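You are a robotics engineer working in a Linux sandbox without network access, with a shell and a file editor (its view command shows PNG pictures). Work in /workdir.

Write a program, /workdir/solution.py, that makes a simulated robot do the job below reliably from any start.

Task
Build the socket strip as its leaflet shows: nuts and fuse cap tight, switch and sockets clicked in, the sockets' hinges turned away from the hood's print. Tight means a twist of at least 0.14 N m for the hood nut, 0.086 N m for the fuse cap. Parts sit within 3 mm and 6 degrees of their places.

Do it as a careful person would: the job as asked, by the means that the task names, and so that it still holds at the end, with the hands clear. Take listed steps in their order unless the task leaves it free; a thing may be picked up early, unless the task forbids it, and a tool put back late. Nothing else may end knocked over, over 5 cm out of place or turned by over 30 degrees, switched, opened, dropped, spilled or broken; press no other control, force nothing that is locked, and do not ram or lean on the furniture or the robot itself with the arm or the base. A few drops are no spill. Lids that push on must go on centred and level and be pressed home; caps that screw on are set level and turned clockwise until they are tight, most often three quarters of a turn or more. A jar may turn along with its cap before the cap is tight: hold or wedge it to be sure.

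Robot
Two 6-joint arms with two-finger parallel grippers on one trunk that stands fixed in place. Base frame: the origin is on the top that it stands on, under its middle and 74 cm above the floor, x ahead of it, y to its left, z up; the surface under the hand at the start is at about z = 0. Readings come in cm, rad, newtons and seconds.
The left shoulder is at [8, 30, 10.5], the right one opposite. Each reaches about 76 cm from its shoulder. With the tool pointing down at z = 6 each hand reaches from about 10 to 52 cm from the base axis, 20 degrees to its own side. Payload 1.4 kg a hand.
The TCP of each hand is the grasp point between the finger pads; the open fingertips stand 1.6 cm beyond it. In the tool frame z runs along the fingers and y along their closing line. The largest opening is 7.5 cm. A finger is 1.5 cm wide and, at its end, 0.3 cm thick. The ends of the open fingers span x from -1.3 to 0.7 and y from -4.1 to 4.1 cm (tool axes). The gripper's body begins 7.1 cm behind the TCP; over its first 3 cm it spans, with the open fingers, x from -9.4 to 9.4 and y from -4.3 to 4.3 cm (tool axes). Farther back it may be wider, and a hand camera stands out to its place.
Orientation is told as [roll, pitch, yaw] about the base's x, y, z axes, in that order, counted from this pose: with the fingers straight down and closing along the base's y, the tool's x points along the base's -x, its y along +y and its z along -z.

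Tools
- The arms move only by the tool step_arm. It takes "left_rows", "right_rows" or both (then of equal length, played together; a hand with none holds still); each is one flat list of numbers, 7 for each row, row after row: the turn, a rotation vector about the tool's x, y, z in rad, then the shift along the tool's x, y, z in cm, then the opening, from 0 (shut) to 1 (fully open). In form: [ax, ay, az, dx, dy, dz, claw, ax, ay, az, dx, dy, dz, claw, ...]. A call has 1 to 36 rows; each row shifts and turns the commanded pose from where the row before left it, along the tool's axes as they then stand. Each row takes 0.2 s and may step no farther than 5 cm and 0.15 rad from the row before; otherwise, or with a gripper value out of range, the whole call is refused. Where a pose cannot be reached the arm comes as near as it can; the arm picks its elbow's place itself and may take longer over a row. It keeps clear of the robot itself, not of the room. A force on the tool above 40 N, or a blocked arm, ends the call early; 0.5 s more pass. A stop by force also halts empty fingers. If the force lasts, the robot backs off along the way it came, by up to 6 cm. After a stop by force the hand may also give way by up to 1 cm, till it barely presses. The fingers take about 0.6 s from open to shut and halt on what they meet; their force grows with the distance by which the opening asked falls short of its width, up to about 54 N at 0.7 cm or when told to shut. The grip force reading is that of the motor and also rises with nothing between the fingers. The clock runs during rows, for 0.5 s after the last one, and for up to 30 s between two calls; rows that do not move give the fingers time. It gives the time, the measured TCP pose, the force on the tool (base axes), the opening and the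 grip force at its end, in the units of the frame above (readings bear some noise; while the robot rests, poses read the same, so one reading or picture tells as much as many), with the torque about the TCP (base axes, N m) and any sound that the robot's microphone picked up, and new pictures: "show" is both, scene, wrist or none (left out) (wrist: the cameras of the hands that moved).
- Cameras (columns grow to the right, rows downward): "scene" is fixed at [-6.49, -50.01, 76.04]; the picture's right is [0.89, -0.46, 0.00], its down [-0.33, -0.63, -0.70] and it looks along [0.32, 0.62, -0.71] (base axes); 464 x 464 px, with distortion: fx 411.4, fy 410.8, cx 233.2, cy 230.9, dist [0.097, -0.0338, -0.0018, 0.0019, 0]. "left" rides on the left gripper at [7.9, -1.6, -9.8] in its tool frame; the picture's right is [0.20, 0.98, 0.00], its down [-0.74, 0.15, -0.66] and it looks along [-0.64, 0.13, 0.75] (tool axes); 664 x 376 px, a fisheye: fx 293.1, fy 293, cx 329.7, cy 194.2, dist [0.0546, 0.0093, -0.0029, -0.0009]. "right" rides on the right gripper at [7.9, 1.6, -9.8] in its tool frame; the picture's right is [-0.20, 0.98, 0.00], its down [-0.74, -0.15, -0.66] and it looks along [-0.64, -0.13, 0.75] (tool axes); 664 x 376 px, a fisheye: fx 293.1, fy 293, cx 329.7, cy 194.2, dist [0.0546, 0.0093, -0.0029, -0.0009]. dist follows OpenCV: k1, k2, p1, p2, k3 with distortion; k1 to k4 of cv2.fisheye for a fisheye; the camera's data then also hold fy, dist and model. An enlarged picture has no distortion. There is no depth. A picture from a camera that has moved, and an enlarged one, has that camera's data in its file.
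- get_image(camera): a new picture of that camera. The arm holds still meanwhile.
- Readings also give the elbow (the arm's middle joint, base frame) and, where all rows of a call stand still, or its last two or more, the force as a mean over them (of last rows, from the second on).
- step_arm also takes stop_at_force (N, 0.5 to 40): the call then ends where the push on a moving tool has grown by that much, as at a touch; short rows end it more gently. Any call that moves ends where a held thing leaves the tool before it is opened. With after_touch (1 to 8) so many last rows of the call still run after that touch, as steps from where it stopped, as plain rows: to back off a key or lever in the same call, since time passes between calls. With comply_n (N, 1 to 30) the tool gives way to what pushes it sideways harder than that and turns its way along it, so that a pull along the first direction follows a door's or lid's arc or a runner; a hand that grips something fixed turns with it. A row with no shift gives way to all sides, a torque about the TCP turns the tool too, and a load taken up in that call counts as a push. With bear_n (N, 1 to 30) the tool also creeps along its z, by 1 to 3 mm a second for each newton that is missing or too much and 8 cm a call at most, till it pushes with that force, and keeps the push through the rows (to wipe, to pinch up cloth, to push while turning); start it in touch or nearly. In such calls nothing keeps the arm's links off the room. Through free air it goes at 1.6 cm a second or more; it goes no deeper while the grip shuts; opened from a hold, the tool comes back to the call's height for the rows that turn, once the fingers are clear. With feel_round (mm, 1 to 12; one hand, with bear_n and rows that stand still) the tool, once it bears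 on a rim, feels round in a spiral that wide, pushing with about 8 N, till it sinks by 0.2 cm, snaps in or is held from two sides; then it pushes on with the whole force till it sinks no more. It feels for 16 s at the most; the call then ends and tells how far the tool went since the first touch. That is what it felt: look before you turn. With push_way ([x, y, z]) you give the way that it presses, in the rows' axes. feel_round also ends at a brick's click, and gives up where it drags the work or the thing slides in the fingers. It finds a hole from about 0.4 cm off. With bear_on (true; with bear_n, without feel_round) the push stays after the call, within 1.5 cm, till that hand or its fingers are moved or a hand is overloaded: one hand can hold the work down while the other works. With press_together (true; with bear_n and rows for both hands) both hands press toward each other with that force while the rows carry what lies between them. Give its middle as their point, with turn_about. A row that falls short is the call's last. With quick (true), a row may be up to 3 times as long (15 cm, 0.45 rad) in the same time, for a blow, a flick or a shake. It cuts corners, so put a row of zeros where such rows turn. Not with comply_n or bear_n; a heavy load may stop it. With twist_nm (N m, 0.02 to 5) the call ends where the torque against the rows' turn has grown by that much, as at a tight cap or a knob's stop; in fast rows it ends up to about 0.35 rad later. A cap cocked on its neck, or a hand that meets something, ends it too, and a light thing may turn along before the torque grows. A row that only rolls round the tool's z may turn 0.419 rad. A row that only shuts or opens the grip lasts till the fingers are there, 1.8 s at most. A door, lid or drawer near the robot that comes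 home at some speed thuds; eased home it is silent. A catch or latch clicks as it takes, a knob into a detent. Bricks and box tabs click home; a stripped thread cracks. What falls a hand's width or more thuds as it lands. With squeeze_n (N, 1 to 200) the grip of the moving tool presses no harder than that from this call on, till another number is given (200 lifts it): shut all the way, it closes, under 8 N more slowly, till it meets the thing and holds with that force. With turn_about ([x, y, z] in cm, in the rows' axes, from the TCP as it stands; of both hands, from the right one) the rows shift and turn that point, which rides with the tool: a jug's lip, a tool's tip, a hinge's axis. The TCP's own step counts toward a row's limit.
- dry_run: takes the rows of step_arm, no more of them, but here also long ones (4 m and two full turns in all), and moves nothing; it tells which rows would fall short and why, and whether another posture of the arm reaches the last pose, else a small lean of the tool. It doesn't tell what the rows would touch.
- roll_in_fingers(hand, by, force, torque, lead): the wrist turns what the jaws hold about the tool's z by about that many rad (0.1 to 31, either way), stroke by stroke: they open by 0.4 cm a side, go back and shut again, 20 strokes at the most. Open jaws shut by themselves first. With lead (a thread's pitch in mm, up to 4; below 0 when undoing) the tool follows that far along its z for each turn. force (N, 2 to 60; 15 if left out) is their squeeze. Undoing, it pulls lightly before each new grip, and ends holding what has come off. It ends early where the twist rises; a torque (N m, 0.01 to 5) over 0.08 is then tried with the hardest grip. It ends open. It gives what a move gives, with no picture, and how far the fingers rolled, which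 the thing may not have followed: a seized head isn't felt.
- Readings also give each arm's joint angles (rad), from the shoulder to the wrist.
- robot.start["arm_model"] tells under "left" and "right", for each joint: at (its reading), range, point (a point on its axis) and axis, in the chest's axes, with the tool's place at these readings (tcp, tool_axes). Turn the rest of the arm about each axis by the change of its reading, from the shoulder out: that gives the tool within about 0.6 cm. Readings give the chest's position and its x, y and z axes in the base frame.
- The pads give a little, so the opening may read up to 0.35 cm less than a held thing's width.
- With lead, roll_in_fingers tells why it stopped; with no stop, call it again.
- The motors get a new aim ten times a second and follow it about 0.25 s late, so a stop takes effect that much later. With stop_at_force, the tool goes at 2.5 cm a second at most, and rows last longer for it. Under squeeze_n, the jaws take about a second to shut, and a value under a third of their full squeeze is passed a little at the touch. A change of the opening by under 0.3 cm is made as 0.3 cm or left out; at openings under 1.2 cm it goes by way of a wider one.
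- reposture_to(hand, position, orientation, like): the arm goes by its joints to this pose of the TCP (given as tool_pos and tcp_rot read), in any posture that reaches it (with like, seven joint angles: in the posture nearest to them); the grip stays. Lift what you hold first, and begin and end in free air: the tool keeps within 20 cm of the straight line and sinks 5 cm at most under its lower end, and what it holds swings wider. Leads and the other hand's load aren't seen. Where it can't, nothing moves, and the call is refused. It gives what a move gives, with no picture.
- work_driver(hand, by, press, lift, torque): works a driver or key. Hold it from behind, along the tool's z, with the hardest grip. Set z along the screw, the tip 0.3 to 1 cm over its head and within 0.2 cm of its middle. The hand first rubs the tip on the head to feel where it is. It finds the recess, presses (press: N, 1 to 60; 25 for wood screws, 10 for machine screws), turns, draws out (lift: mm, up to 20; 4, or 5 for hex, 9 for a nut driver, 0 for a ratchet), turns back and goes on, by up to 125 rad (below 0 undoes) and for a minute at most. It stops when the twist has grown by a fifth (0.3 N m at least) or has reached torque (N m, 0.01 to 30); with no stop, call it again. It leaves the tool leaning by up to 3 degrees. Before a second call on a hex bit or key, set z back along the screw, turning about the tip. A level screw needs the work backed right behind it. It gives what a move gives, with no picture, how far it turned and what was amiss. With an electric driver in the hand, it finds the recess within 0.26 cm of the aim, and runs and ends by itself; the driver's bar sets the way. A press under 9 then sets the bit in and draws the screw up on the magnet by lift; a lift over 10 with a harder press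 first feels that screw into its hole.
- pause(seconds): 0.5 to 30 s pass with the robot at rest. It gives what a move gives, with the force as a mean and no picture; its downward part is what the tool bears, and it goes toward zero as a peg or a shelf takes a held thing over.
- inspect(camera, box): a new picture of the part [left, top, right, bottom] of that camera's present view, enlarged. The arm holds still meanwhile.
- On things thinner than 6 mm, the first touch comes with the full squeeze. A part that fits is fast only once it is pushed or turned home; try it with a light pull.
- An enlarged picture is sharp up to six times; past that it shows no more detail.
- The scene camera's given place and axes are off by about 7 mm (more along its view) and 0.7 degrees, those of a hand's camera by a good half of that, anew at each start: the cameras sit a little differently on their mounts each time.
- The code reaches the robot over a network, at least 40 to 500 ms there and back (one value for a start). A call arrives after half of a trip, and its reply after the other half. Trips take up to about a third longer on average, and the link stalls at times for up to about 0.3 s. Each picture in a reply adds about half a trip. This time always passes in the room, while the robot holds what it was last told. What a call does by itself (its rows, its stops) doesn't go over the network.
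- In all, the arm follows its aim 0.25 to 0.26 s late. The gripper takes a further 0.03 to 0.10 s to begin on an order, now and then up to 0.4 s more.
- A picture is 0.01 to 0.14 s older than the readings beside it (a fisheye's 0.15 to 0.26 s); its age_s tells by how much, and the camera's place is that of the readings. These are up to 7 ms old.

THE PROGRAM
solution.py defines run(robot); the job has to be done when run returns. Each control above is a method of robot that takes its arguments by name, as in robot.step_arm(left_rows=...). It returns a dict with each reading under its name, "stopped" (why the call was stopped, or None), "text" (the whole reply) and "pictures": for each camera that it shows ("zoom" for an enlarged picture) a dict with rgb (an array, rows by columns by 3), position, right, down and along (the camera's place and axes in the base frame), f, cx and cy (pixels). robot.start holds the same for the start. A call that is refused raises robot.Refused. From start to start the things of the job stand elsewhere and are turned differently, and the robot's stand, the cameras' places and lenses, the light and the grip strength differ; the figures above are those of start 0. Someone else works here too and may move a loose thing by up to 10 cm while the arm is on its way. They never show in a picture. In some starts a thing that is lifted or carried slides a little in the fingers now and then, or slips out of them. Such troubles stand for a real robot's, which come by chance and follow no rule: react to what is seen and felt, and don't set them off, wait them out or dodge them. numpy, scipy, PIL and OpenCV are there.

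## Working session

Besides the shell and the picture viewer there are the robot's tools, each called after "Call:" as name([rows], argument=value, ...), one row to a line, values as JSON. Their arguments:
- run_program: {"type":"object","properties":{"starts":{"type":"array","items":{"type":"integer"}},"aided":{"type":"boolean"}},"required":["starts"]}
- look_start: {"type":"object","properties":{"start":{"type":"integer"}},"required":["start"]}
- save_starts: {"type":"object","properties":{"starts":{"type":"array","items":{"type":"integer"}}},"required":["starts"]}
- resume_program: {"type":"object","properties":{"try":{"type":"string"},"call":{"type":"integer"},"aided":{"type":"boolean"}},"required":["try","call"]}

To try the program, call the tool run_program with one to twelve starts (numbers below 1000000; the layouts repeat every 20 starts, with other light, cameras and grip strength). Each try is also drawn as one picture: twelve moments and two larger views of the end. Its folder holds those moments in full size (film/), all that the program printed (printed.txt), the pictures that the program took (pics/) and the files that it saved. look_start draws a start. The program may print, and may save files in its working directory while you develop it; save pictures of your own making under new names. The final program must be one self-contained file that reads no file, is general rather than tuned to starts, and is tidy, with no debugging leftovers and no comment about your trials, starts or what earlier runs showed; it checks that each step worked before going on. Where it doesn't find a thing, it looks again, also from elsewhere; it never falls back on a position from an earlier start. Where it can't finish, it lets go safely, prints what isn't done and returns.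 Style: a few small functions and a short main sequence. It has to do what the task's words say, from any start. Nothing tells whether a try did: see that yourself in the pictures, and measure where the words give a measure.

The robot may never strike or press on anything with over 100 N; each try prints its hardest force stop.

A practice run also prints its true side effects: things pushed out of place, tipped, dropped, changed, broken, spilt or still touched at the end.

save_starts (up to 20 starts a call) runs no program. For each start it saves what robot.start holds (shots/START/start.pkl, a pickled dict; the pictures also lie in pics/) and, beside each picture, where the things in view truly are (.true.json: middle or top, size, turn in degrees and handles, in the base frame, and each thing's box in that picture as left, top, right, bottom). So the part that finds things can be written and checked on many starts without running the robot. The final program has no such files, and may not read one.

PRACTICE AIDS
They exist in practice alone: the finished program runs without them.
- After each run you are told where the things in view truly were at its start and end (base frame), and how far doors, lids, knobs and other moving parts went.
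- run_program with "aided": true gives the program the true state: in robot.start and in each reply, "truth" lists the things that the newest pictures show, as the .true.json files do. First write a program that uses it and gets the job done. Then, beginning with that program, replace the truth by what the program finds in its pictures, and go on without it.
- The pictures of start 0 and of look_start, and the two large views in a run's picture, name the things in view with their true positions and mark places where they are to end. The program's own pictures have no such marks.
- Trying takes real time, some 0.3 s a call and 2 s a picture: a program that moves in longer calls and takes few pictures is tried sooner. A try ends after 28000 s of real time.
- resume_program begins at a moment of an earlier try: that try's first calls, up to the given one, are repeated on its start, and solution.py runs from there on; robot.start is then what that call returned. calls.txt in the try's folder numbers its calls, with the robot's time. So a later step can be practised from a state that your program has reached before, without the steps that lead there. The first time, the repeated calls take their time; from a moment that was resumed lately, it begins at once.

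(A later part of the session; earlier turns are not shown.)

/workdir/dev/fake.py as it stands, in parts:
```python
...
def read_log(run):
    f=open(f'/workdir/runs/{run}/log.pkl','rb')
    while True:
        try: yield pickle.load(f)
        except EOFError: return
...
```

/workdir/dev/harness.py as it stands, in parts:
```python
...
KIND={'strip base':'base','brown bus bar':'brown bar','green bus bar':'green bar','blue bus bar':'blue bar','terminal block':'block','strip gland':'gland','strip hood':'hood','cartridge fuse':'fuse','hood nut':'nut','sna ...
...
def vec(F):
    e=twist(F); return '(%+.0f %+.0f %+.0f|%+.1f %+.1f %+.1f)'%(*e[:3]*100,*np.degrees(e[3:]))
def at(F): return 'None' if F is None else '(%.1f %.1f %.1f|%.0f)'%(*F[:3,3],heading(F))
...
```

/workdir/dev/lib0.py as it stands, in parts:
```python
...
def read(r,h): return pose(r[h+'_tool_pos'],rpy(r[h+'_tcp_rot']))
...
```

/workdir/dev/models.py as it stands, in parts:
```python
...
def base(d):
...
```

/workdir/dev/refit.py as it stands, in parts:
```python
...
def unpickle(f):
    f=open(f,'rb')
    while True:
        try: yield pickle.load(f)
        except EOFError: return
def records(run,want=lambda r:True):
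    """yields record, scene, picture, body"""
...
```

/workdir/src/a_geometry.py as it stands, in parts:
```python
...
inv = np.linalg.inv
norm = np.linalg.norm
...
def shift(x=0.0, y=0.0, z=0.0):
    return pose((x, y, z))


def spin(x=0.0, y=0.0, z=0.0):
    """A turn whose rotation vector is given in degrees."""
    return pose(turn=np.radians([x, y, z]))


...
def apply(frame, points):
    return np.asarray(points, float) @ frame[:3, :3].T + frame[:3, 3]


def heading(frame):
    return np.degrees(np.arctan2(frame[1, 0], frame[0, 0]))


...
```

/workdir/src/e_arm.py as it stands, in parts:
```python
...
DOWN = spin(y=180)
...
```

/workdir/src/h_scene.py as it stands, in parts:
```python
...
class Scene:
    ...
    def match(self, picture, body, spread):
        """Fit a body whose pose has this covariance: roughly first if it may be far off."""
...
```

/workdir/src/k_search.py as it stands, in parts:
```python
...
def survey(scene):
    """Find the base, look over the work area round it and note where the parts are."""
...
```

View /tmp/m.png

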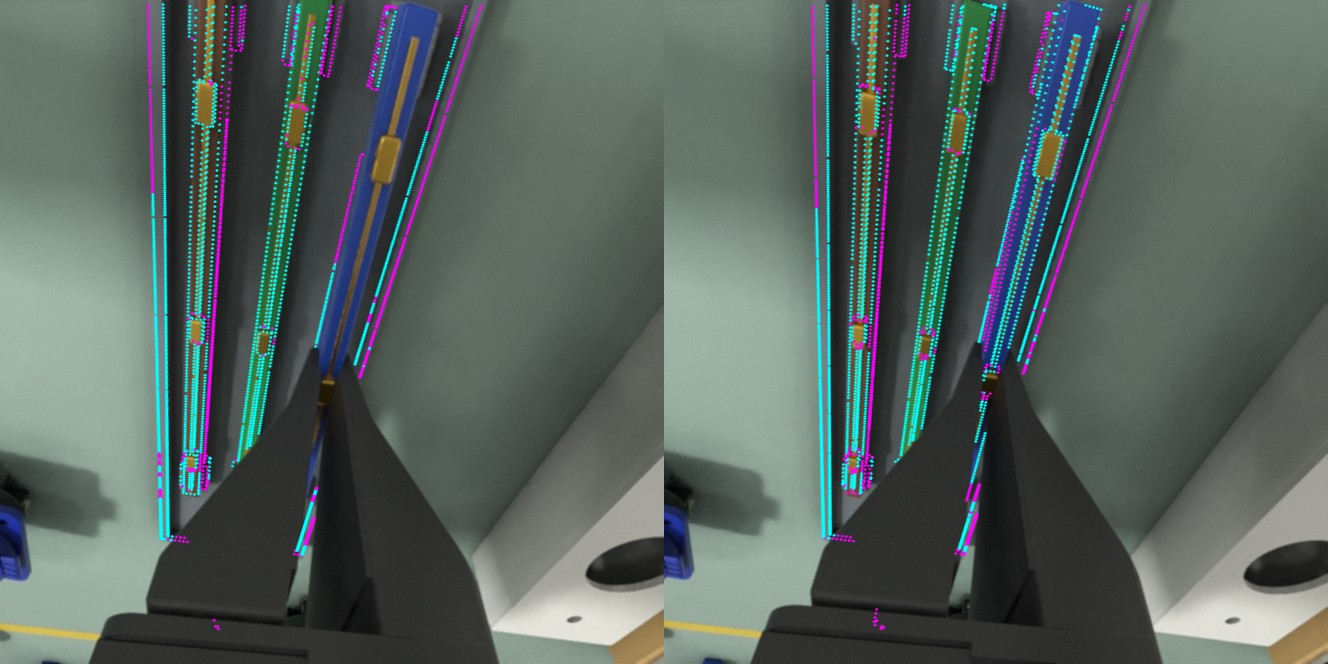

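```bash
cd /workdir; export OMP_NUM_THREADS=1; cat > dev/moves.py <<'EOF'
# python3 dev/moves.py run first last kind: each moving call with the true strip pose, the tool in the strip's frame and the part
exec(open('/workdir/dev/survey.py').read())
run,a,b,kind=sys.argv[1],int(sys.argv[2]),int(sys.argv[3]),sys.argv[4]; log=read_log(run); next(log); base=None; last=None
for n,nm,k,r in log:
    if n>b: break
    if isinstance(r,str): continue
    for t in r.get('truth') or []:
        if t['name']=='strip base': base=t
    if n<a or nm!='step_arm': continue
    h='left' if 'left_rows' in k else 'right'; B=shift(*base['centre'][:2])@spin(z=base['yaw'])
    ps=[(apply(inv(B),t['centre']),t) for t in r.get('truth') or [] if KIND.get(t['name'])==kind]; p=apply(inv(B),r[h+'_tool_pos'])
    print(n,h[0],len(k[h+'_rows'])//7,'%.0fs'%r['t'],'B',*base['centre'][:2],base['yaw'],'T %.2f %.2f %.2f|%.0f %.0f %.0f'%(*p,*np.degrees(r[h+'_tcp_rot'])),'F %.0f %.0f %.0f'%tuple(r[h+'_ft_force']),'Tz',r[h+'_ft_torque'][2],'w',r[h+'_gripper_width'],'STOP' if r['stopped'] else '',
          *['P %.1f %.1f %.1f|%.0f'%(*q,t['yaw']) for q,t in ps if norm((q-p)[:2])<4])
EOF
python3 dev/moves.py 038_start204 248 309 nut
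```

```text
248 l 36 539s B 31.2 22.1 -103.0 T -12.93 0.12 5.82|2 -0 122 F -1 -2 -1 Tz 0.01 w 3.32  P -13.0 0.1 5.0|-29
249 l 1 540s B 31.1 22.0 -103.0 T -13.05 0.22 5.82|2 -0 121 F -2 -2 1 Tz -0.01 w 2.0  P -13.0 -0.0 5.0|-29
250 l 3 542s B 31.1 22.0 -103.0 T -13.08 -0.03 5.62|2 -1 121 F 2 1 20 Tz -0.02 w 2.0  P -13.0 -0.0 5.0|-29
251 l 31 552s B 31.1 22.0 -103.0 T -13.12 -0.35 5.58|-3 -1 -103 F 2 1 20 Tz 0.04 w 2.0  P -13.0 -0.0 4.9|109
252 l 2 553s B 31.1 22.0 -103.0 T -13.27 -0.20 5.69|-2 -1 -103 F -1 -2 4 Tz 0.11 w 2.0  P -13.0 -0.0 4.9|108
253 l 1 554s B 31.1 22.0 -103.0 T -13.25 -0.23 5.67|-2 -1 -103 F 1 0 1 Tz 0.01 w 3.3  P -13.0 -0.0 4.9|108
254 l 36 562s B 31.1 22.0 -103.0 T -13.14 0.20 5.81|2 -0 121 F -2 -1 -2 Tz 0.03 w 3.3  P -13.0 -0.0 4.9|108
255 l 1 563s B 31.2 22.0 -103.0 T -13.12 0.10 5.81|2 -0 121 F -1 -1 1 Tz 0.02 w 2.06  P -13.0 -0.0 4.9|108
256 l 3 564s B 31.2 22.0 -103.0 T -13.16 -0.08 5.60|2 -1 121 F -0 -2 20 Tz 0.05 w 2.06  P -13.0 -0.0 4.9|108
257 l 31 571s B 31.1 22.0 -103.0 T -13.08 -0.40 5.49|-2 -1 -103 F 2 1 21 Tz 0.02 w 2.04  P -13.0 -0.0 4.9|-115
258 l 2 572s B 31.1 22.0 -103.0 T -13.21 -0.12 5.72|-2 -1 -103 F 4 1 5 Tz -0.04 w 2.04  P -13.0 -0.0 4.9|-116
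259 l 1 573s B 31.1 22.0 -103.0 T -13.19 -0.19 5.63|-2 -1 -103 F -0 -0 2 Tz 0.03 w 3.36  P -13.0 -0.0 4.9|-116
260 l 36 581s B 31.1 22.0 -103.0 T -13.12 0.25 5.79|2 -0 121 F 1 0 -0 Tz -0.01 w 3.36  P -13.0 -0.0 4.9|-116
261 l 1 582s B 31.2 22.1 -103.0 T -12.98 0.18 5.80|2 -0 121 F 0 -1 -0 Tz 0.01 w 2.06  P -12.9 -0.0 4.9|-116
262 l 3 584s B 31.2 22.1 -103.0 T -13.06 -0.01 5.63|2 -1 121 F 2 1 20 Tz 0.03 w 2.06  P -12.9 -0.0 4.9|-116
263 l 31 594s B 31.2 22.1 -103.0 T -12.98 -0.47 5.45|-3 -1 -103 F 3 1 21 Tz 0.1 w 2.06  P -12.9 -0.0 4.8|20
264 l 2 595s B 31.1 22.1 -103.0 T -13.14 -0.16 5.70|-2 -1 -103 F 1 0 2 Tz 0.05 w 2.06  P -13.0 0.1 4.8|20
265 l 1 596s B 31.1 22.1 -103.0 T -13.15 -0.16 5.70|-2 -1 -103 F -2 -0 1 Tz 0.04 w 3.36  P -13.0 0.1 4.8|20
266 l 36 604s B 31.1 22.1 -103.0 T -12.96 0.31 5.83|2 -0 122 F 1 0 0 Tz -0.03 w 3.36  P -13.0 0.1 4.8|20
267 l 1 605s B 31.2 22.1 -103.0 T -12.97 0.22 5.83|2 -0 122 F 3 1 1 Tz 0.01 w 2.04  P -12.9 -0.0 4.8|20
268 l 3 607s B 31.2 22.1 -103.0 T -12.97 0.02 5.64|2 -1 122 F 1 -0 21 Tz 0.02 w 2.04  P -12.9 -0.0 4.8|20
269 l 31 614s B 31.2 22.1 -103.0 T -13.04 -0.47 5.48|-3 -1 -103 F 2 -0 21 Tz 0.05 w 2.04  P -12.9 -0.0 4.8|155
270 l 2 616s B 31.1 22.1 -103.0 T -13.17 -0.13 5.71|-2 -1 -103 F -2 0 0 Tz 0.0 w 2.04  P -13.0 0.1 4.8|155
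271 l 1 617s B 31.2 22.1 -103.0 T -13.13 -0.20 5.69|-2 -1 -103 F -1 -0 1 Tz 0.01 w 3.34  P -13.0 -0.0 4.8|155
273 l 36 626s B 31.2 22.1 -103.0 T -12.91 0.20 5.83|2 -0 122 F -0 -1 -0 Tz 0.03 w 3.34  P -13.0 -0.0 4.8|155
274 l 1 627s B 31.1 22.1 -103.0 T -12.93 0.32 5.83|2 -0 122 F -1 -0 0 Tz 0.01 w 2.0  P -12.9 -0.0 4.8|155
275 l 3 628s B 31.1 22.1 -103.0 T -12.95 0.03 5.60|2 -1 122 F 2 2 23 Tz 0.03 w 2.0  P -12.9 -0.0 4.8|155
276 l 31 637s B 31.1 22.1 -103.0 T -13.01 -0.45 5.49|-3 -1 -103 F 4 2 19 Tz 0.07 w 2.0  P -12.9 -0.0 4.7|-69
277 l 2 638s B 31.1 22.0 -103.0 T -13.26 -0.17 5.73|-2 -0 -103 F 3 0 2 Tz 0.05 w 2.0  P -13.0 -0.0 4.7|-69
278 l 1 639s B 31.1 22.0 -103.0 T -13.29 -0.18 5.72|-2 -0 -103 F -1 -0 2 Tz -0.05 w 3.3  P -13.0 -0.0 4.7|-69
279 l 36 647s B 31.1 22.0 -103.0 T -12.90 0.21 5.85|2 -0 121 F -0 0 0 Tz -0.01 w 3.3  P -13.0 -0.0 4.7|-69
280 l 1 648s B 31.1 22.0 -103.0 T -12.99 0.23 5.86|2 -0 122 F 1 -0 1 Tz 0.0 w 2.04  P -13.0 -0.0 4.7|-69
281 l 3 650s B 31.1 22.0 -103.0 T -12.94 -0.09 5.57|2 -1 122 F 1 1 22 Tz 0.01 w 2.04  P -13.0 -0.0 4.7|-69
282 l 31 660s B 31.0 22.0 -102.0 T -13.13 -0.16 5.82|-2 1 -59 F -3 -0 0 Tz -0.1 w 2.0 STOP P -13.0 0.1 4.7|117
284 l 1 661s B 31.0 22.0 -102.0 T -13.23 -0.20 5.84|-2 1 -59 F 1 -0 -0 Tz 0.0 w 2.0  P -13.0 0.1 4.7|117
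285 l 1 662s B 31.0 22.0 -102.0 T -13.21 -0.19 5.83|-2 1 -59 F -0 -0 1 Tz 0.01 w 3.32  P -13.0 0.1 4.7|117
287 l 8 666s B 31.0 22.0 -102.0 T -13.16 -0.29 7.60|-3 1 -59 F -1 0 -2 Tz -0.02 w 3.32  P -13.0 0.1 4.7|117
288 l 4 667s B 31.0 22.0 -102.0 T -13.09 -0.49 8.56|-3 2 -60 F -0 -0 -3 Tz 0.01 w 3.32  P -13.0 0.1 4.7|117
290 l 9 670s B 31.0 22.0 -102.0 T -0.51 1.07 15.75|-0 1 -18 F -3 2 -2 Tz -0.03 w 7.5 
292 l 23 677s B 31.0 22.0 -102.0 T -12.81 -0.02 7.96|2 -0 111 F 2 0 2 Tz -0.02 w 3.32  P -13.0 0.1 4.7|117
294 l 9 680s B 31.0 22.0 -102.0 T -13.13 0.03 5.78|2 -1 122 F -2 -1 1 Tz 0.02 w 3.32  P -13.0 0.1 4.7|117
295 l 1 682s B 31.0 22.0 -102.0 T -13.13 0.06 5.79|2 -1 122 F -1 -0 -0 Tz 0.0 w 2.0  P -13.0 0.0 4.7|117
296 l 3 683s B 31.0 22.0 -102.0 T -13.09 -0.16 5.60|2 -1 122 F 2 1 21 Tz 0.01 w 2.0  P -13.0 0.0 4.7|117
297 l 31 684s B 32.3 21.9 -98.0 T -13.13 0.00 5.75|2 -1 118 F 4 1 2 Tz -0.12 w 1.98 STOP P -13.0 -0.1 4.7|116
299 l 1 686s B 32.3 21.9 -98.0 T -13.10 0.04 5.77|2 -1 118 F 0 1 -0 Tz -0.01 w 1.98  P -13.0 -0.1 4.7|116
300 l 1 687s B 32.3 21.9 -98.0 T -13.16 0.02 5.77|2 -1 118 F -0 -0 0 Tz 0.02 w 3.38  P -13.0 -0.1 4.7|116
302 l 15 692s B 32.3 21.9 -98.0 T -12.93 0.19 6.07|1 1 57 F 0 -0 0 Tz 0.03 w 3.38  P -13.0 -0.1 4.7|116
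303 l 1 693s B 32.3 21.8 -98.0 T -13.04 0.17 6.07|1 1 57 F -0 0 0 Tz 0.02 w 2.06  P -13.0 -0.0 4.7|116
304 l 2 694s B 32.3 21.8 -98.0 T -13.10 0.15 5.92|2 1 57 F 3 1 23 Tz 0.06 w 2.06  P -13.0 -0.0 4.7|116
305 l 34 696s B 32.7 21.7 -96.0 T -13.01 0.27 6.04|1 2 56 F 0 1 0 Tz -0.11 w 2.04 STOP P -13.0 0.0 4.7|117
307 l 1 697s B 32.7 21.7 -96.0 T -13.00 0.31 6.05|1 2 56 F 0 -0 1 Tz -0.05 w 2.04  P -13.0 0.0 4.7|117
308 l 1 698s B 32.7 21.7 -96.0 T -13.00 0.31 6.05|1 2 56 F 1 0 0 Tz 0.02 w 3.34  P -13.0 0.0 4.7|117
309 l 8 701s B 32.7 21.7 -96.0 T -12.92 0.23 8.02|1 2 56 F -0 -0 -2 Tz 0.0 w 3.34  P -13.0 0.0 4.7|117
```

```bash
cd /workdir; export OMP_NUM_THREADS=1; python3 dev/moves.py 038_start205 372 428 nut; python3 dev/moves.py 038_start200 299 340 nut; python3 dev/moves.py 038_start204 382 390 nut
```

```text
372 r 13 858s B 31.7 14.2 -94.0 T 12.78 -0.77 7.69|-4 -3 147 F 1 0 3 Tz 0.01 w 2.01  P 13.9 -0.1 6.1|147
373 r 13 861s B 31.6 14.2 -94.0 T 12.70 -0.81 7.04|-4 -3 147 F -0 -1 0 Tz -0.02 w 2.01  P 13.9 -0.0 5.5|146
374 r 13 864s B 31.6 14.3 -94.0 T 12.77 -0.89 6.73|-4 -3 147 F -2 -3 1 Tz -0.02 w 2.01  P 14.0 -0.1 5.2|146
375 r 1 865s B 31.6 14.3 -94.0 T 12.77 -0.89 6.78|-4 -3 147 F 2 3 2 Tz 0.03 w 2.01  P 14.0 -0.1 5.2|146
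376 r 1 866s B 31.6 14.3 -94.0 T 12.88 -0.94 6.67|-4 -3 147 F 3 3 1 Tz -0.03 w 2.82  P 14.0 -0.1 5.2|146
377 r 6 868s B 31.5 14.2 -95.0 T 13.03 -0.79 7.60|-3 -3 147 F -1 -1 -3 Tz 0.05 w 2.82  P 13.9 0.1 5.2|146
379 r 11 872s B 31.5 14.2 -95.0 T 12.70 -1.11 6.27|-4 -1 171 F 1 3 1 Tz -0.03 w 3.32  P 13.9 0.1 5.2|146
380 r 1 873s B 31.5 14.2 -95.0 T 12.70 -1.13 6.28|-4 -1 171 F 3 2 0 Tz -0.01 w 2.08  P 14.0 0.1 5.2|146
381 r 3 875s B 31.5 14.2 -95.0 T 12.84 -1.50 5.78|-4 -2 171 F 0 2 20 Tz 0.01 w 2.08  P 14.0 0.1 5.2|146
382 r 31 877s B 31.6 14.2 -95.0 T 12.48 -1.14 6.10|-3 -3 136 F 2 4 4 Tz -0.11 w 2.08 STOP P 14.1 0.0 5.2|111
384 r 1 878s B 31.6 14.2 -95.0 T 12.48 -1.10 6.10|-3 -3 136 F -2 0 1 Tz -0.01 w 2.08  P 14.1 0.0 5.2|111
385 r 1 880s B 31.6 14.2 -95.0 T 12.49 -1.08 6.11|-3 -3 136 F 0 0 1 Tz -0.02 w 3.38  P 14.1 0.0 5.2|111
387 r 12 884s B 31.5 14.2 -95.0 T 12.58 -0.84 6.31|-4 -1 171 F 2 2 1 Tz 0.0 w 3.38  P 14.0 0.1 5.2|111
388 r 1 885s B 31.6 14.3 -95.0 T 12.74 -0.90 6.31|-4 -1 171 F 1 2 2 Tz 0.02 w 2.08  P 14.1 0.0 5.2|111
389 r 3 886s B 31.6 14.3 -95.0 T 12.82 -1.26 5.90|-4 -2 171 F 0 2 20 Tz 0.01 w 2.08  P 14.1 0.0 5.2|111
390 r 31 896s B 31.3 14.2 -94.0 T 13.07 -0.67 6.26|3 2 -35 F -4 -3 -1 Tz -0.08 w 2.08 STOP P 14.0 -0.0 5.1|-95
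392 r 1 897s B 31.3 14.2 -94.0 T 13.01 -0.68 6.29|3 2 -35 F -0 0 0 Tz 0.02 w 2.08  P 14.0 -0.0 5.1|-95
393 r 1 898s B 31.4 14.5 -94.0 T 13.42 -0.85 6.31|3 2 -35 F -0 -1 1 Tz 0.0 w 3.38  P 14.0 0.1 5.1|-95
395 r 33 907s B 31.7 13.9 -92.0 T 12.05 -1.82 6.27|-5 -1 171 F 0 1 1 Tz -0.08 w 3.38  P 14.0 -0.0 5.1|-94
396 r 1 908s B 31.8 14.3 -92.0 T 12.59 -1.96 6.27|-4 -1 171 F -0 1 0 Tz -0.04 w 1.74  P 14.0 -0.1 5.1|-94
397 r 3 909s B 31.8 14.3 -92.0 T 12.61 -2.30 5.86|-4 -2 171 F -1 -1 20 Tz -0.05 w 1.74  P 14.0 -0.1 5.1|-94
398 r 31 911s B 33.2 14.1 -97.0 T 12.35 -2.01 6.17|-4 -1 154 F 4 5 4 Tz -0.19 w 1.71 STOP P 14.0 0.1 5.1|-113
400 r 1 912s B 33.2 14.1 -97.0 T 12.40 -1.96 6.19|-4 -1 153 F -0 1 -0 Tz 0.0 w 1.71  P 14.0 0.1 5.1|-113
401 r 1 914s B 33.2 13.9 -97.0 T 12.06 -1.92 6.21|-4 -1 153 F 0 0 1 Tz -0.02 w 3.32  P 14.0 0.1 5.1|-111
403 r 14 918s B 33.2 13.9 -97.0 T 12.66 -0.90 6.40|-1 -4 101 F -2 -0 -1 Tz -0.01 w 3.32  P 14.0 0.1 5.1|-111
404 r 1 919s B 33.1 13.9 -97.0 T 12.62 -0.79 6.40|-1 -4 101 F -0 2 -0 Tz -0.01 w 2.01  P 14.0 0.0 5.1|-112
405 r 3 920s B 33.1 13.9 -97.0 T 12.50 -0.92 6.04|-1 -5 101 F -2 -0 20 Tz 0.03 w 2.01  P 14.0 0.0 5.1|-112
406 r 34 932s B 33.1 13.9 -97.0 T 12.97 -0.34 6.13|3 -1 3 F 2 1 20 Tz 0.1 w 2.01  P 14.0 0.0 5.1|149
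407 r 2 933s B 33.1 13.9 -97.0 T 12.95 -0.41 6.47|3 -1 2 F -0 -1 1 Tz 0.0 w 2.01  P 14.0 0.0 5.1|149
408 r 1 934s B 33.1 13.9 -97.0 T 12.93 -0.40 6.45|3 -1 3 F -0 -0 1 Tz 0.02 w 3.32  P 14.0 0.0 5.1|149
410 r 27 941s B 33.1 13.8 -97.0 T 12.79 -0.94 6.26|-4 -1 161 F 2 1 0 Tz 0.01 w 3.32  P 14.0 -0.1 5.1|149
411 r 1 942s B 33.0 13.8 -97.0 T 12.75 -0.82 6.25|-4 -1 161 F 3 4 2 Tz 0.0 w 2.08  P 14.0 0.0 5.1|149
412 r 3 943s B 33.0 13.8 -97.0 T 12.87 -1.09 5.73|-3 -2 161 F 1 3 20 Tz -0.08 w 2.08  P 14.0 0.0 5.1|149
413 r 30 953s B 32.9 13.7 -97.0 T 13.05 -0.80 6.22|3 1 -30 F -4 -3 -0 Tz -0.01 w 2.05 STOP P 14.0 -0.1 5.1|-42
415 r 1 954s B 32.9 13.7 -97.0 T 13.01 -0.78 6.27|4 1 -30 F 1 1 0 Tz -0.02 w 2.05  P 14.0 0.0 5.1|-42
416 r 1 955s B 32.9 13.7 -97.0 T 13.01 -0.79 6.33|4 1 -30 F 1 -0 0 Tz -0.03 w 3.35  P 14.0 0.0 5.1|-42
418 r 31 963s B 33.2 13.1 -96.0 T 12.15 -1.55 6.23|-5 -1 161 F -1 -2 -0 Tz 0.0 w 3.35  P 14.0 -0.0 5.1|-41
419 r 1 965s B 33.2 13.4 -96.0 T 12.64 -1.54 6.23|-4 -1 161 F -2 -1 0 Tz 0.0 w 1.89  P 14.1 0.1 5.1|-40
420 r 3 966s B 33.2 13.4 -96.0 T 12.59 -1.86 5.81|-4 -2 161 F -3 -2 20 Tz -0.03 w 1.89  P 14.1 0.1 5.0|-40
421 r 30 968s B 33.8 13.3 -97.0 T 12.22 -1.65 6.08|-4 -3 135 F 3 5 6 Tz -0.13 w 1.89 STOP P 14.0 -0.1 5.0|-67
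423 r 1 970s B 33.8 13.3 -97.0 T 12.25 -1.63 6.10|-4 -3 135 F 0 0 -0 Tz 0.0 w 1.89  P 14.0 -0.1 5.1|-67
424 r 1 971s B 33.8 13.2 -97.0 T 12.06 -1.60 6.17|-4 -3 135 F 0 1 1 Tz 0.02 w 3.38  P 13.9 -0.1 5.1|-66
426 r 12 975s B 33.8 13.2 -97.0 T 12.66 -1.02 6.21|-1 -4 96 F -0 -0 -0 Tz -0.01 w 3.38  P 13.9 -0.1 5.1|-66
427 r 1 976s B 33.7 13.2 -98.0 T 12.66 -0.69 6.21|-1 -4 96 F -1 -1 0 Tz 0.04 w 2.08  P 13.9 0.0 5.1|-67
428 r 3 977s B 33.7 13.2 -98.0 T 12.55 -0.79 5.83|-1 -5 96 F -4 -4 18 Tz -0.03 w 2.08  P 13.9 0.0 5.0|-67
300 r 13 678s B 30.8 8.9 -87.0 T 14.74 0.21 6.81|1 -3 151 F -1 -1 1 Tz 0.02 w 2.05  P 14.0 0.1 5.6|161
301 r 13 681s B 30.8 8.8 -87.0 T 14.62 0.19 6.41|1 -3 151 F 2 2 4 Tz -0.03 w 2.04  P 13.9 0.1 5.2|160
302 r 1 682s B 30.8 8.8 -87.0 T 14.62 0.18 6.43|1 -3 151 F 2 1 1 Tz 0.0 w 2.04  P 13.9 0.1 5.2|160
303 r 1 684s B 30.8 8.8 -87.0 T 14.62 0.17 6.42|1 -3 151 F 2 2 1 Tz -0.03 w 2.84  P 13.9 0.1 5.2|160
304 r 6 685s B 30.8 8.8 -87.0 T 14.70 -0.04 7.42|2 -3 151 F -0 -2 -2 Tz 0.01 w 2.84  P 13.9 0.1 5.2|160
306 r 8 689s B 30.8 8.8 -87.0 T 14.61 -0.06 5.69|1 -2 157 F 1 2 -0 Tz 0.0 w 3.34  P 13.9 0.1 5.2|160
307 r 1 690s B 30.8 8.8 -87.0 T 14.60 -0.03 5.70|1 -2 157 F 1 2 0 Tz -0.06 w 2.01  P 14.0 -0.0 5.2|160
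308 r 3 691s B 30.8 8.8 -87.0 T 14.78 -0.32 5.44|1 -2 157 F 1 1 20 Tz -0.03 w 2.01  P 14.0 -0.0 5.2|160
309 r 31 697s B 30.8 8.7 -87.0 T 14.28 -0.03 5.78|1 1 80 F 0 -0 1 Tz -0.08 w 2.01 STOP P 13.9 0.1 5.2|83
311 r 1 698s B 30.8 8.7 -87.0 T 14.29 -0.01 5.80|1 1 80 F 0 1 0 Tz 0.02 w 2.01  P 13.9 0.1 5.2|83
312 r 1 700s B 30.8 8.7 -87.0 T 14.29 -0.01 5.80|1 1 80 F -0 0 0 Tz 0.01 w 3.31  P 13.9 0.1 5.2|83
314 r 17 705s B 30.8 8.7 -87.0 T 14.64 0.03 5.89|1 -1 157 F 1 1 0 Tz 0.0 w 3.31  P 13.9 0.1 5.2|83
315 r 1 706s B 30.8 8.7 -87.0 T 14.61 0.04 5.89|1 -1 157 F 1 0 0 Tz 0.0 w 2.01  P 14.0 0.1 5.2|83
316 r 3 707s B 30.8 8.7 -87.0 T 14.77 -0.18 5.64|2 -2 157 F 0 1 19 Tz 0.01 w 2.01  P 14.0 0.1 5.1|83
317 r 31 717s B 30.8 8.7 -87.0 T 14.62 0.24 5.57|-2 -1 -68 F -0 1 19 Tz 0.09 w 2.0  P 14.0 -0.0 5.1|-140
318 r 2 718s B 30.8 8.7 -87.0 T 14.43 0.27 5.80|-2 0 -68 F -1 1 1 Tz 0.03 w 2.0  P 14.0 -0.0 5.1|-140
319 r 1 719s B 30.8 8.7 -87.0 T 14.40 0.24 5.79|-2 0 -67 F 1 1 1 Tz -0.01 w 3.3  P 14.0 -0.0 5.1|-139
320 r 36 727s B 30.8 8.7 -87.0 T 14.58 0.13 5.89|1 -1 157 F 2 2 0 Tz -0.03 w 3.3  P 14.0 -0.0 5.1|-139
321 r 1 728s B 30.8 8.7 -87.0 T 14.58 0.12 5.87|1 -1 157 F 1 2 2 Tz -0.04 w 2.05  P 13.9 0.1 5.1|-139
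322 r 3 730s B 30.8 8.7 -87.0 T 14.78 -0.09 5.61|2 -2 157 F 1 1 20 Tz -0.05 w 2.05  P 13.9 0.1 5.1|-139
323 r 31 738s B 30.8 8.7 -87.0 T 14.44 0.21 5.56|-2 0 -67 F 1 1 20 Tz 0.09 w 2.04  P 13.9 0.1 5.0|-2
324 r 2 739s B 30.8 8.7 -87.0 T 14.21 0.18 5.78|-2 1 -67 F 1 1 1 Tz 0.02 w 2.04  P 13.9 0.1 5.1|-2
325 r 1 740s B 30.8 8.7 -87.0 T 14.29 0.28 5.74|-2 0 -67 F -0 -0 1 Tz 0.02 w 3.34  P 13.9 0.1 5.1|-2
326 r 36 748s B 30.8 8.7 -87.0 T 14.59 0.07 5.93|1 -1 157 F 2 3 0 Tz 0.0 w 3.34  P 13.9 0.1 5.1|-2
327 r 1 749s B 30.8 8.7 -87.0 T 14.62 0.08 5.91|1 -1 157 F 0 1 1 Tz -0.04 w 2.07  P 14.0 -0.0 5.1|-2
328 r 3 750s B 30.8 8.7 -87.0 T 14.76 -0.23 5.61|2 -2 157 F 2 2 20 Tz -0.01 w 2.07  P 14.0 -0.0 5.0|-2
329 r 31 759s B 30.8 8.7 -87.0 T 14.47 0.17 5.60|-2 -0 -67 F 1 2 20 Tz 0.1 w 2.07  P 14.0 -0.0 5.0|135
330 r 2 760s B 30.8 8.7 -87.0 T 14.26 0.20 5.82|-2 0 -67 F -1 -0 0 Tz -0.05 w 2.07  P 14.0 -0.0 5.0|135
331 r 1 761s B 30.8 8.7 -87.0 T 14.28 0.23 5.82|-2 0 -67 F -1 -1 -1 Tz -0.02 w 3.37  P 13.9 -0.0 5.0|135
333 r 36 770s B 30.8 8.7 -87.0 T 14.87 0.02 5.76|2 -1 157 F 2 3 0 Tz -0.02 w 3.37  P 13.9 -0.0 5.0|135
334 r 1 771s B 30.7 8.5 -87.0 T 14.59 0.13 5.78|2 -1 157 F 1 1 -1 Tz 0.01 w 2.06  P 13.9 0.1 5.0|134
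335 r 3 773s B 30.7 8.5 -87.0 T 14.80 -0.11 5.47|2 -2 157 F 2 1 20 Tz 0.02 w 2.06  P 13.9 -0.0 5.0|134
336 r 31 783s B 30.5 8.4 -87.0 T 14.13 0.16 5.74|-2 1 -36 F -2 -2 -0 Tz -0.1 w 2.06 STOP P 13.9 0.2 5.0|-59
338 r 1 785s B 30.6 8.4 -87.0 T 14.12 0.11 5.76|-1 1 -36 F 0 0 1 Tz -0.01 w 2.06  P 13.9 0.1 5.0|-59
339 r 1 786s B 30.6 8.8 -86.0 T 14.59 -0.28 5.80|-2 2 -36 F 0 0 1 Tz 0.04 w 3.35  P 14.0 0.0 5.0|-59
382 l 1 909s B 32.6 21.9 -97.0 T 14.02 0.17 5.76|2 -1 71 F -0 -1 1 Tz -0.01 w 2.08  P 14.0 0.0 4.9|51
383 l 3 911s B 32.6 21.9 -97.0 T 13.80 0.07 5.53|2 -1 71 F 1 -2 19 Tz 0.0 w 2.08  P 14.0 0.0 4.9|51
384 l 31 919s B 32.2 21.9 -96.0 T 13.04 0.04 5.80|-2 2 -100 F -2 3 1 Tz -0.12 w 2.08 STOP P 14.0 0.2 4.9|-121
386 l 1 921s B 32.2 21.9 -96.0 T 13.08 0.10 5.82|-2 2 -100 F -2 2 0 Tz -0.01 w 2.08  P 14.0 0.2 4.8|-121
387 l 1 922s B 32.2 21.9 -96.0 T 13.05 0.12 5.85|-2 2 -100 F 1 0 -1 Tz 0.02 w 3.38  P 14.0 0.2 4.8|-121
389 l 21 928s B 32.2 21.9 -96.0 T 13.82 0.24 6.05|1 2 7 F 3 -3 0 Tz 0.01 w 3.38  P 14.0 0.2 4.8|-121
390 l 1 930s B 32.2 21.8 -96.0 T 13.68 0.21 6.04|1 2 7 F 0 -2 0 Tz 0.0 w 2.06  P 14.0 0.2 4.8|-121
```

```bash
cd /workdir; export OMP_NUM_THREADS=1; cat > /tmp/a.py <<'EOF'
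exec(open('/workdir/dev/refit.py').read())
for run in sys.argv[1:]:
  print(run)
  for r in unpickle(f'/workdir/runs/{run}/fits.pkl'):
    if r['name']=='strip' and r['load'] is None and 'measure' in r['why']:
        T=inv(r['frame'])@r['tool']; tip=apply(T,(0,0,1.6))
        if tip[2]>6.5: continue
        base=[t for t in r['truth'] if t['name']=='strip base']; 
        print(r['n'],r['hand'][0],'q%.2f n'%r['q'],'tips',tip.round(2),'lean',np.degrees(T[:2,2]).round(1),'yaw in strip %.0f'%heading(T@DOWN),'d',vec(inv(r['prior'])@r['frame']),'seen',at(r['frame']),base and base[0]['centre'][:2],base and base[0]['yaw'])
EOF
python3 /tmp/a.py 038_start205 038_start200 038_start204; python3 - <<'EOF'
import cv2,numpy as np
ims=[cv2.imread(f'/workdir/runs/038_start{s}/fit{n:04d}.jpg') for s,n in ((205,394),(205,417),(204,388),(204,286))]
cv2.imwrite('/tmp/m.png',np.vstack([np.hstack(ims[:2]),np.hstack(ims[2:])]))
EOF
```

```text
038_start205
287 l q0.54 n tips [-12.94  -0.24   5.99] lean [ 1. -1.] yaw in strip 1 d (+1 +4 -8|+0.1 +0.3 -0.2) seen (31.7 14.7 -0.1|-95) [31.5, 14.3] -95.0
312 l q0.52 n tips [-13.03   0.01   4.41] lean [0.7 0.3] yaw in strip -19 d (+10 -12 -3|-0.7 +0.1 -0.6) seen (31.6 14.6 -0.0|-95) [31.5, 14.4] -96.0
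337 l q0.50 n tips [-13.11  -0.01   4.4 ] lean [ 0.3 -0.4] yaw in strip -18 d (+0 -1 -3|-0.1 +0.1 -0.4) seen (31.7 14.6 -0.0|-96) [31.5, 14.4] -96.0
351 l q0.30 n tips [-13.17  -0.09   4.5 ] lean [ 0.5 -0.9] yaw in strip 33 d (-6 +3 -8|+0.1 +0.3 +1.3) seen (31.7 14.7 -0.1|-94) [31.4, 14.4] -95.0
378 r q0.33 n tips [14.36  0.07  5.65] lean [ 0.3 -0.7] yaw in strip -120 d (+10 -10 +5|-0.4 +0.1 -0.5) seen (31.7 14.5 0.1|-94) [31.5, 14.2] -95.0
386 r q0.39 n tips [13.81 -0.17  4.22] lean [0.4 0.6] yaw in strip -131 d (+3 +13 +5|-0.5 +0.3 -0.1) seen (31.9 14.5 0.1|-95) [31.6, 14.2] -95.0
394 r q0.35 n tips [14.46 -0.42  4.48] lean [ 1.1 -2.6] yaw in strip 57 d (-9 +0 -35|+2.2 +0.3 +1.4) seen (31.9 14.6 -0.3|-93) [31.4, 14.5] -94.0
402 r q0.37 n tips [13.35 -0.96  4.19] lean [-0.3  2. ] yaw in strip -111 d (+32 +162 +0|-1.7 -0.4 -3.3) seen (33.4 14.1 0.0|-97) [33.2, 13.9] -97.0
409 r q0.41 n tips [13.92  0.32  4.48] lean [0.7 0.3] yaw in strip 98 d (+27 -2 -1|+0.3 -0.2 -0.1) seen (33.4 14.0 -0.0|-97) [33.1, 13.9] -97.0
417 r q0.33 n tips [13.94 -0.31  4.57] lean [ 0.9 -2.7] yaw in strip 65 d (+24 +11 -18|+2.2 +0.5 +0.2) seen (33.5 13.9 -0.2|-96) [32.9, 13.7] -97.0
425 r q0.41 n tips [13.39 -0.51  4.29] lean [0.1 1.4] yaw in strip -129 d (+11 +63 +16|-1.2 +0.2 -0.6) seen (33.9 13.6 0.2|-97) [33.8, 13.2] -97.0
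438 r q0.46 n tips [13.77 -0.03  3.97] lean [ 0.4 -1.8] yaw in strip 34 d (+28 +3 +16|+1.2 +0.0 -0.4) seen (33.7 13.4 0.2|-97) [33.7, 13.2] -98.0
463 r q0.47 n tips [14.18 -0.05  4.03] lean [ 1.5 -1. ] yaw in strip 33 d (+22 -29 +3|+0.2 +0.0 -0.1) seen (33.3 13.3 0.0|-97) [33.6, 13.0] -98.0
477 r q0.42 n tips [13.97  0.04  4.27] lean [0.5 1.3] yaw in strip 84 d (+40 -31 -16|-0.5 -0.4 +1.0) seen (33.0 13.0 -0.2|-96) [33.1, 12.8] -97.0
038_start200
214 l q0.62 n tips [-13.12  -0.09   6.11] lean [-0.7  0.1] yaw in strip 0 d (+11 -17 +0|-0.1 +0.1 -0.2) seen (30.8 8.7 0.0|-87) [30.7, 9.0] -88.0
239 l q0.55 n tips [-13.07   0.     4.5 ] lean [0.3 0.2] yaw in strip -37 d (+0 -14 -9|-0.7 +0.2 -0.1) seen (30.7 8.7 -0.1|-87) [30.7, 8.9] -88.0
264 l q0.56 n tips [-13.1    0.07   4.42] lean [-0.1 -0.3] yaw in strip -37 d (+3 -4 -2|-0.3 +0.0 +0.1) seen (30.8 8.7 -0.0|-87) [30.7, 9.0] -87.0
278 l q0.65 n tips [-13.07   0.04   4.38] lean [ 0.3 -0.1] yaw in strip 5 d (-4 +16 +5|-0.3 +0.0 +1.0) seen (31.0 8.8 0.1|-86) [30.8, 9.0] -87.0
305 r q0.42 n tips [14.18 -0.08  5.94] lean [ 0.1 -0.6] yaw in strip -120 d (-8 -24 -2|-1.5 +0.1 +0.1) seen (30.7 8.8 -0.0|-86) [30.8, 8.8] -87.0
313 r q0.52 n tips [13.94  0.02  4.12] lean [ 0.2 -0.5] yaw in strip 169 d (+24 +22 -5|+0.9 -0.5 +0.1) seen (31.0 8.6 -0.0|-86) [30.8, 8.7] -87.0
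332 r q0.75 n tips [13.9  -0.04  4.23] lean [-0.  -0.2] yaw in strip 22 d (+20 -17 -18|-0.4 -0.5 -0.0) seen (30.8 8.5 -0.2|-86) [30.8, 8.7] -87.0
340 r q0.47 n tips [14.33 -0.51  4.26] lean [ 0.1 -2.5] yaw in strip 53 d (-15 +6 -10|+1.7 -0.2 +0.6) seen (31.0 8.8 -0.1|-86) [30.6, 8.8] -86.0
359 r q0.76 n tips [13.92 -0.4   4.1 ] lean [ 0.1 -0.4] yaw in strip 22 d (+4 -8 -0|-0.4 -0.3 -0.1) seen (30.8 8.7 -0.0|-86) [30.7, 8.8] -86.0
379 r q0.40 n tips [14.02 -0.12  4.18] lean [ 0.6 -0.6] yaw in strip 108 d (+16 -22 +8|+0.1 -0.3 +0.3) seen (30.6 8.5 0.1|-85) [30.5, 8.6] -86.0
038_start204
247 l q0.49 n tips [-13.02  -0.02   4.42] lean [ 0.3 -0.3] yaw in strip -2 d (+9 +11 +7|+0.0 -0.4 +0.5) seen (31.5 21.9 0.1|-103) [31.2, 22.1] -103.0
272 l q0.51 n tips [-13.14  -0.     4.31] lean [-0.  -0.2] yaw in strip -2 d (+17 -7 +3|-0.2 -0.4 -0.0) seen (31.3 21.8 0.0|-103) [31.2, 22.1] -103.0
286 l q0.19 n tips [-13.21  -0.22   4.36] lean [ 0.2 -1.1] yaw in strip 39 d (-3 +43 -2|+0.6 -0.1 +2.7) seen (31.8 21.8 -0.0|-100) [31.0, 22.0] -102.0
301 l q0.32 n tips [-13.13  -0.15   4.23] lean [-0.5  0.2] yaw in strip -146 d (-1 +149 +30|-0.5 -0.6 +4.1) seen (32.4 21.7 0.3|-98) [32.3, 21.9] -98.0
343 l q0.83 n tips [13.85  0.08  6.22] lean [-0.5  0.7] yaw in strip 150 d (+10 -3 -3|-0.7 -0.0 -0.0) seen (32.6 21.6 -0.0|-96) [32.7, 21.7] -96.0
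368 l q0.40 n tips [13.9   0.18  4.49] lean [0.5 1.8] yaw in strip -57 d (+12 -7 -24|-2.1 +0.2 -1.0) seen (32.6 21.5 -0.2|-97) [32.7, 21.7] -96.0
388 l q0.82 n tips [13.5   0.04  4.14] lean [-1.7 -0.3] yaw in strip -6 d (-18 -44 +7|+0.1 -0.6 +1.8) seen (32.3 21.6 0.1|-95) [32.2, 21.9] -96.0
395 l q0.72 n tips [13.88 -0.01  4.27] lean [-0.2 -0.9] yaw in strip 2 d (+17 +1 -2|+0.4 -0.4 +0.1) seen (32.4 21.5 -0.0|-95) [32.2, 21.8] -96.0
415 l q0.79 n tips [13.77  0.04  4.26] lean [-0.4 -0.5] yaw in strip -6 d (-14 -33 +1|-0.0 -0.2 +0.9) seen (32.0 21.7 0.0|-95) [31.9, 21.9] -95.0
```

View /tmp/m.png

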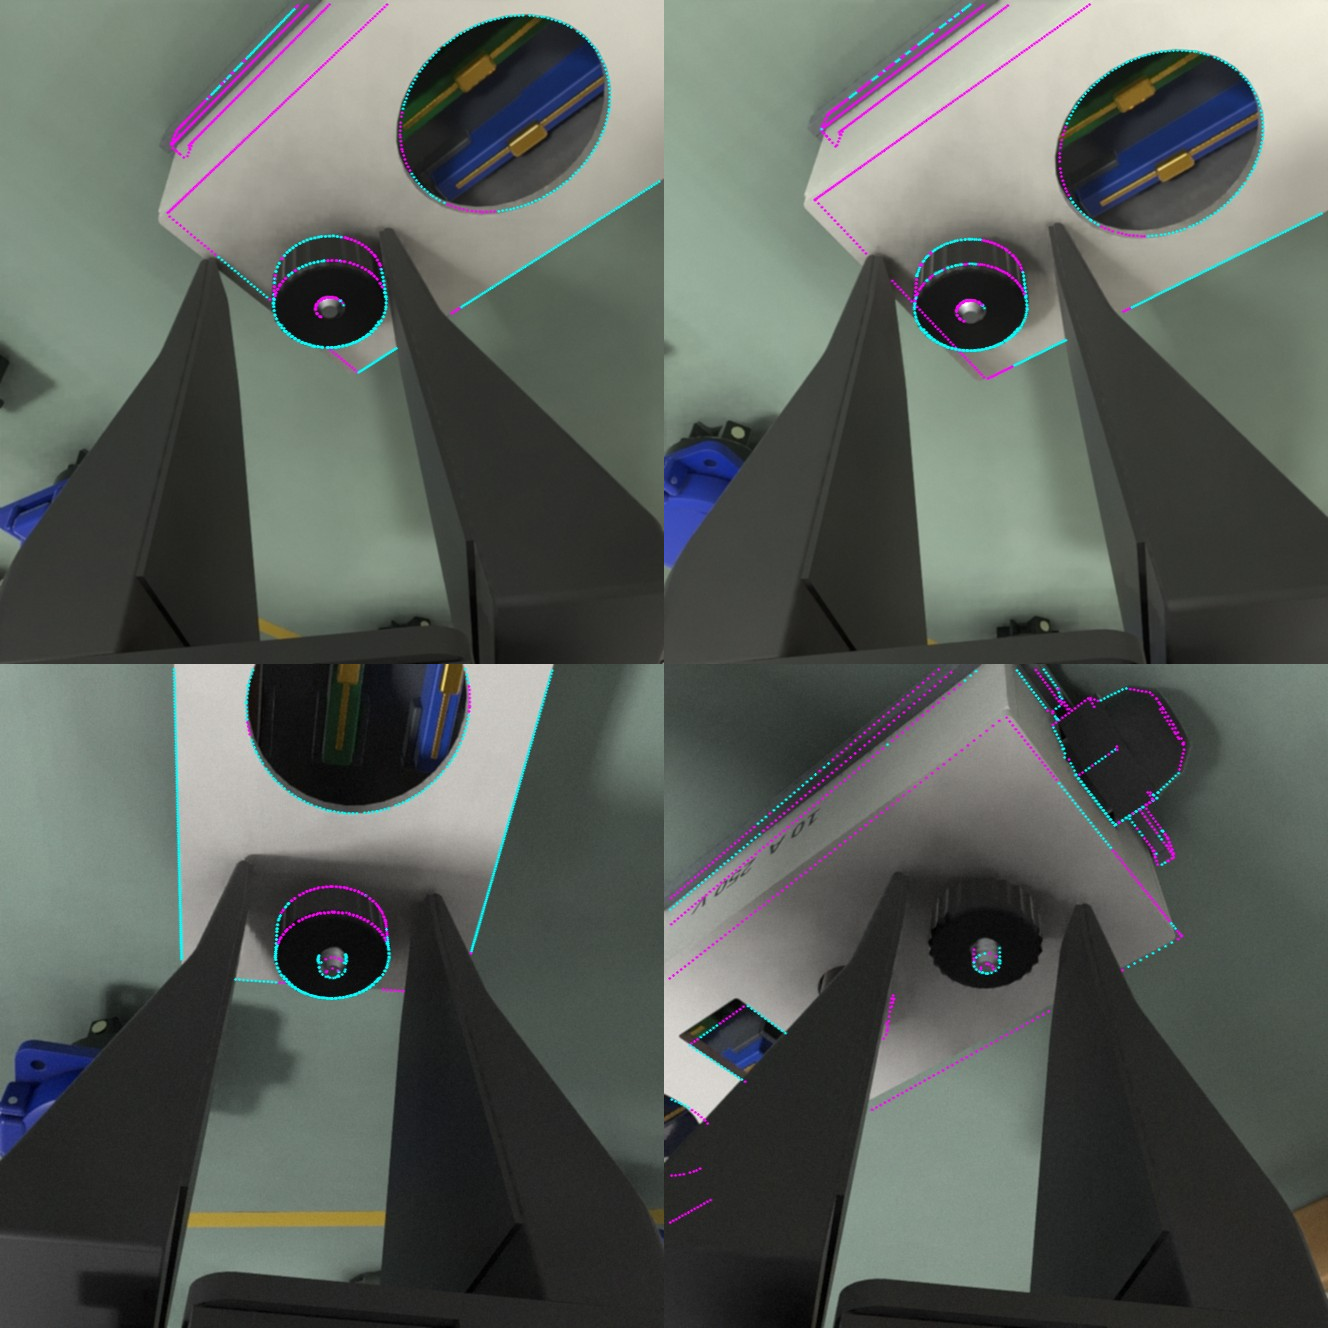

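```bash
cd /workdir; export OMP_NUM_THREADS=1; cat > /tmp/a.py <<'EOF'
exec(open('/workdir/dev/refit.py').read())
DRAW=False
for run in sys.argv[1:]:
  print(run)
  for r,scene,pic,body in records(run,lambda r:r['name'] in('strip','base') and 'measure' in r['why'] and r['q']<.43):
    out=[]
    for d in (0,-.6,-.3,.3,.6):
        ray=apply(pic.tool,(0,0,2))-pic.eye; ray/=norm(ray)
        b=body._replace(frame=shift(*d*ray)@body.frame); f=scene.match(pic,b,r['spread']); T=inv(f.frame)@pic.tool
        out.append('%.2f z%.2f l%.1f,%.1f'%(f.quality,apply(T,(0,0,1.6))[2],*np.degrees(T[:2,2])))
    print(r['n'],r['name'],'%.2f'%r['q'],' | '.join(out))
EOF
python3 /tmp/a.py 038_start205 038_start204 & python3 /tmp/a.py 038_start200 038_start208 038_start212 > /tmp/o2; wait; cat /tmp/o2
```

```text
038_start205
351 strip 0.30 0.30 z4.50 l0.5,-0.9 | 0.31 z4.50 l0.5,-0.9 | 0.30 z4.50 l0.5,-0.9 | 0.32 z4.53 l0.5,-1.1 | 0.32 z4.51 l0.6,-1.1
378 strip 0.33 0.33 z5.65 l0.3,-0.7 | 0.34 z5.66 l0.5,-0.8 | 0.33 z5.66 l0.4,-0.6 | 0.35 z5.66 l0.4,-0.8 | 0.36 z5.65 l0.3,-0.5
386 strip 0.39 0.39 z4.22 l0.4,0.6 | 0.40 z4.25 l0.5,0.6 | 0.42 z4.23 l0.4,0.7 | 0.42 z4.24 l0.5,0.8 | 0.39 z4.24 l0.5,0.8
394 strip 0.35 0.35 z4.48 l1.1,-2.6 | 0.40 z4.16 l0.7,-0.6 | 0.41 z4.16 l0.7,-0.6 | 0.34 z4.48 l1.0,-2.6 | 0.34 z4.48 l1.1,-2.6
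402 strip 0.37 0.37 z4.19 l-0.3,2.0 | 0.38 z4.18 l-0.5,2.1 | 0.38 z4.19 l-0.2,1.9 | 0.36 z4.20 l-0.3,2.0 | 0.32 z4.23 l-0.1,1.6
409 strip 0.41 0.41 z4.48 l0.7,0.3 | 0.41 z4.48 l0.7,0.3 | 0.41 z4.47 l0.7,0.3 | 0.41 z4.49 l0.8,0.3 | 0.26 z5.02 l1.1,-2.7
417 strip 0.33 0.33 z4.57 l0.9,-2.7 | 0.39 z4.20 l0.4,-0.4 | 0.28 z4.29 l0.4,-1.6 | 0.32 z4.58 l0.7,-2.7 | 0.33 z4.58 l0.8,-2.8
425 strip 0.41 0.41 z4.29 l0.1,1.4 | 0.43 z4.28 l0.1,1.4 | 0.39 z4.29 l0.1,1.3 | 0.40 z4.31 l0.1,1.3 | 0.42 z4.30 l0.1,1.3
477 strip 0.42 0.42 z4.27 l0.5,1.3 | 0.43 z4.27 l0.6,1.4 | 0.44 z4.28 l0.6,1.2 | 0.44 z4.28 l0.6,1.3 | 0.26 z4.83 l1.2,-1.6
038_start204
217 strip 0.40 0.40 z6.67 l1.7,1.4 | 0.44 z6.56 l1.2,-0.1 | 0.41 z6.61 l1.5,0.6 | 0.40 z6.61 l1.6,0.7 | 0.43 z6.72 l1.7,2.0
222 strip 0.38 0.38 z6.54 l1.3,-0.5 | 0.40 z6.51 l1.0,-1.1 | 0.41 z6.51 l0.9,-1.2 | 0.36 z6.57 l1.3,0.2 | 0.37 z6.56 l1.5,0.4
286 strip 0.19 0.19 z4.36 l0.2,-1.1 | 0.26 z4.32 l0.4,-0.3 | 0.26 z4.32 l0.3,-0.3 | 0.21 z4.41 l-0.1,-0.8 | 0.19 z4.47 l-0.4,-0.9
301 strip 0.32 0.32 z4.23 l-0.5,0.2 | 0.32 z4.22 l-0.6,0.2 | 0.33 z4.22 l-0.5,0.2 | 0.32 z4.24 l-0.3,0.2 | 0.33 z4.51 l-0.4,1.7
368 strip 0.40 0.39 z4.49 l0.4,1.7 | 0.38 z4.25 l0.3,-0.3 | 0.37 z4.25 l0.2,-0.3 | 0.39 z4.48 l0.2,1.7 | 0.40 z4.48 l0.2,1.8
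038_start200
305 strip 0.42 0.42 z5.94 l0.1,-0.6 | 0.44 z5.79 l-0.2,-2.9 | 0.39 z5.90 l0.1,-2.1 | 0.39 z5.92 l0.0,-0.9 | 0.42 z5.94 l0.1,-0.5
379 strip 0.40 0.40 z4.18 l0.6,-0.6 | 0.41 z4.19 l0.7,-0.6 | 0.41 z4.18 l0.7,-0.6 | 0.41 z4.75 l0.7,0.4 | 0.42 z4.74 l0.6,0.5
038_start208
126 base 0.24 0.24 z2.59 l-0.1,0.7 | 0.21 z2.60 l0.1,0.7 | 0.27 z2.60 l0.0,0.8 | 0.32 z2.60 l-0.1,0.8 | 0.23 z2.60 l-0.2,0.7
131 base 0.24 0.24 z2.37 l-0.2,0.7 | 0.22 z2.37 l-0.2,0.7 | 0.15 z2.36 l-0.2,0.7 | 0.22 z2.36 l-0.3,0.7 | 0.26 z2.37 l-0.2,0.6
138 base 0.41 0.41 z2.40 l-0.5,0.2 | 0.30 z2.40 l-0.5,0.3 | 0.09 z2.45 l-0.0,0.8 | 0.19 z2.43 l-0.4,0.4 | 0.32 z2.42 l-0.5,0.4
038_start212
405 strip 0.36 0.36 z4.77 l-0.4,4.2 | 0.41 z4.36 l-0.3,-0.6 | 0.43 z4.74 l-0.2,4.2 | 0.35 z4.77 l-0.5,4.1 | 0.36 z4.75 l-0.6,4.2
```

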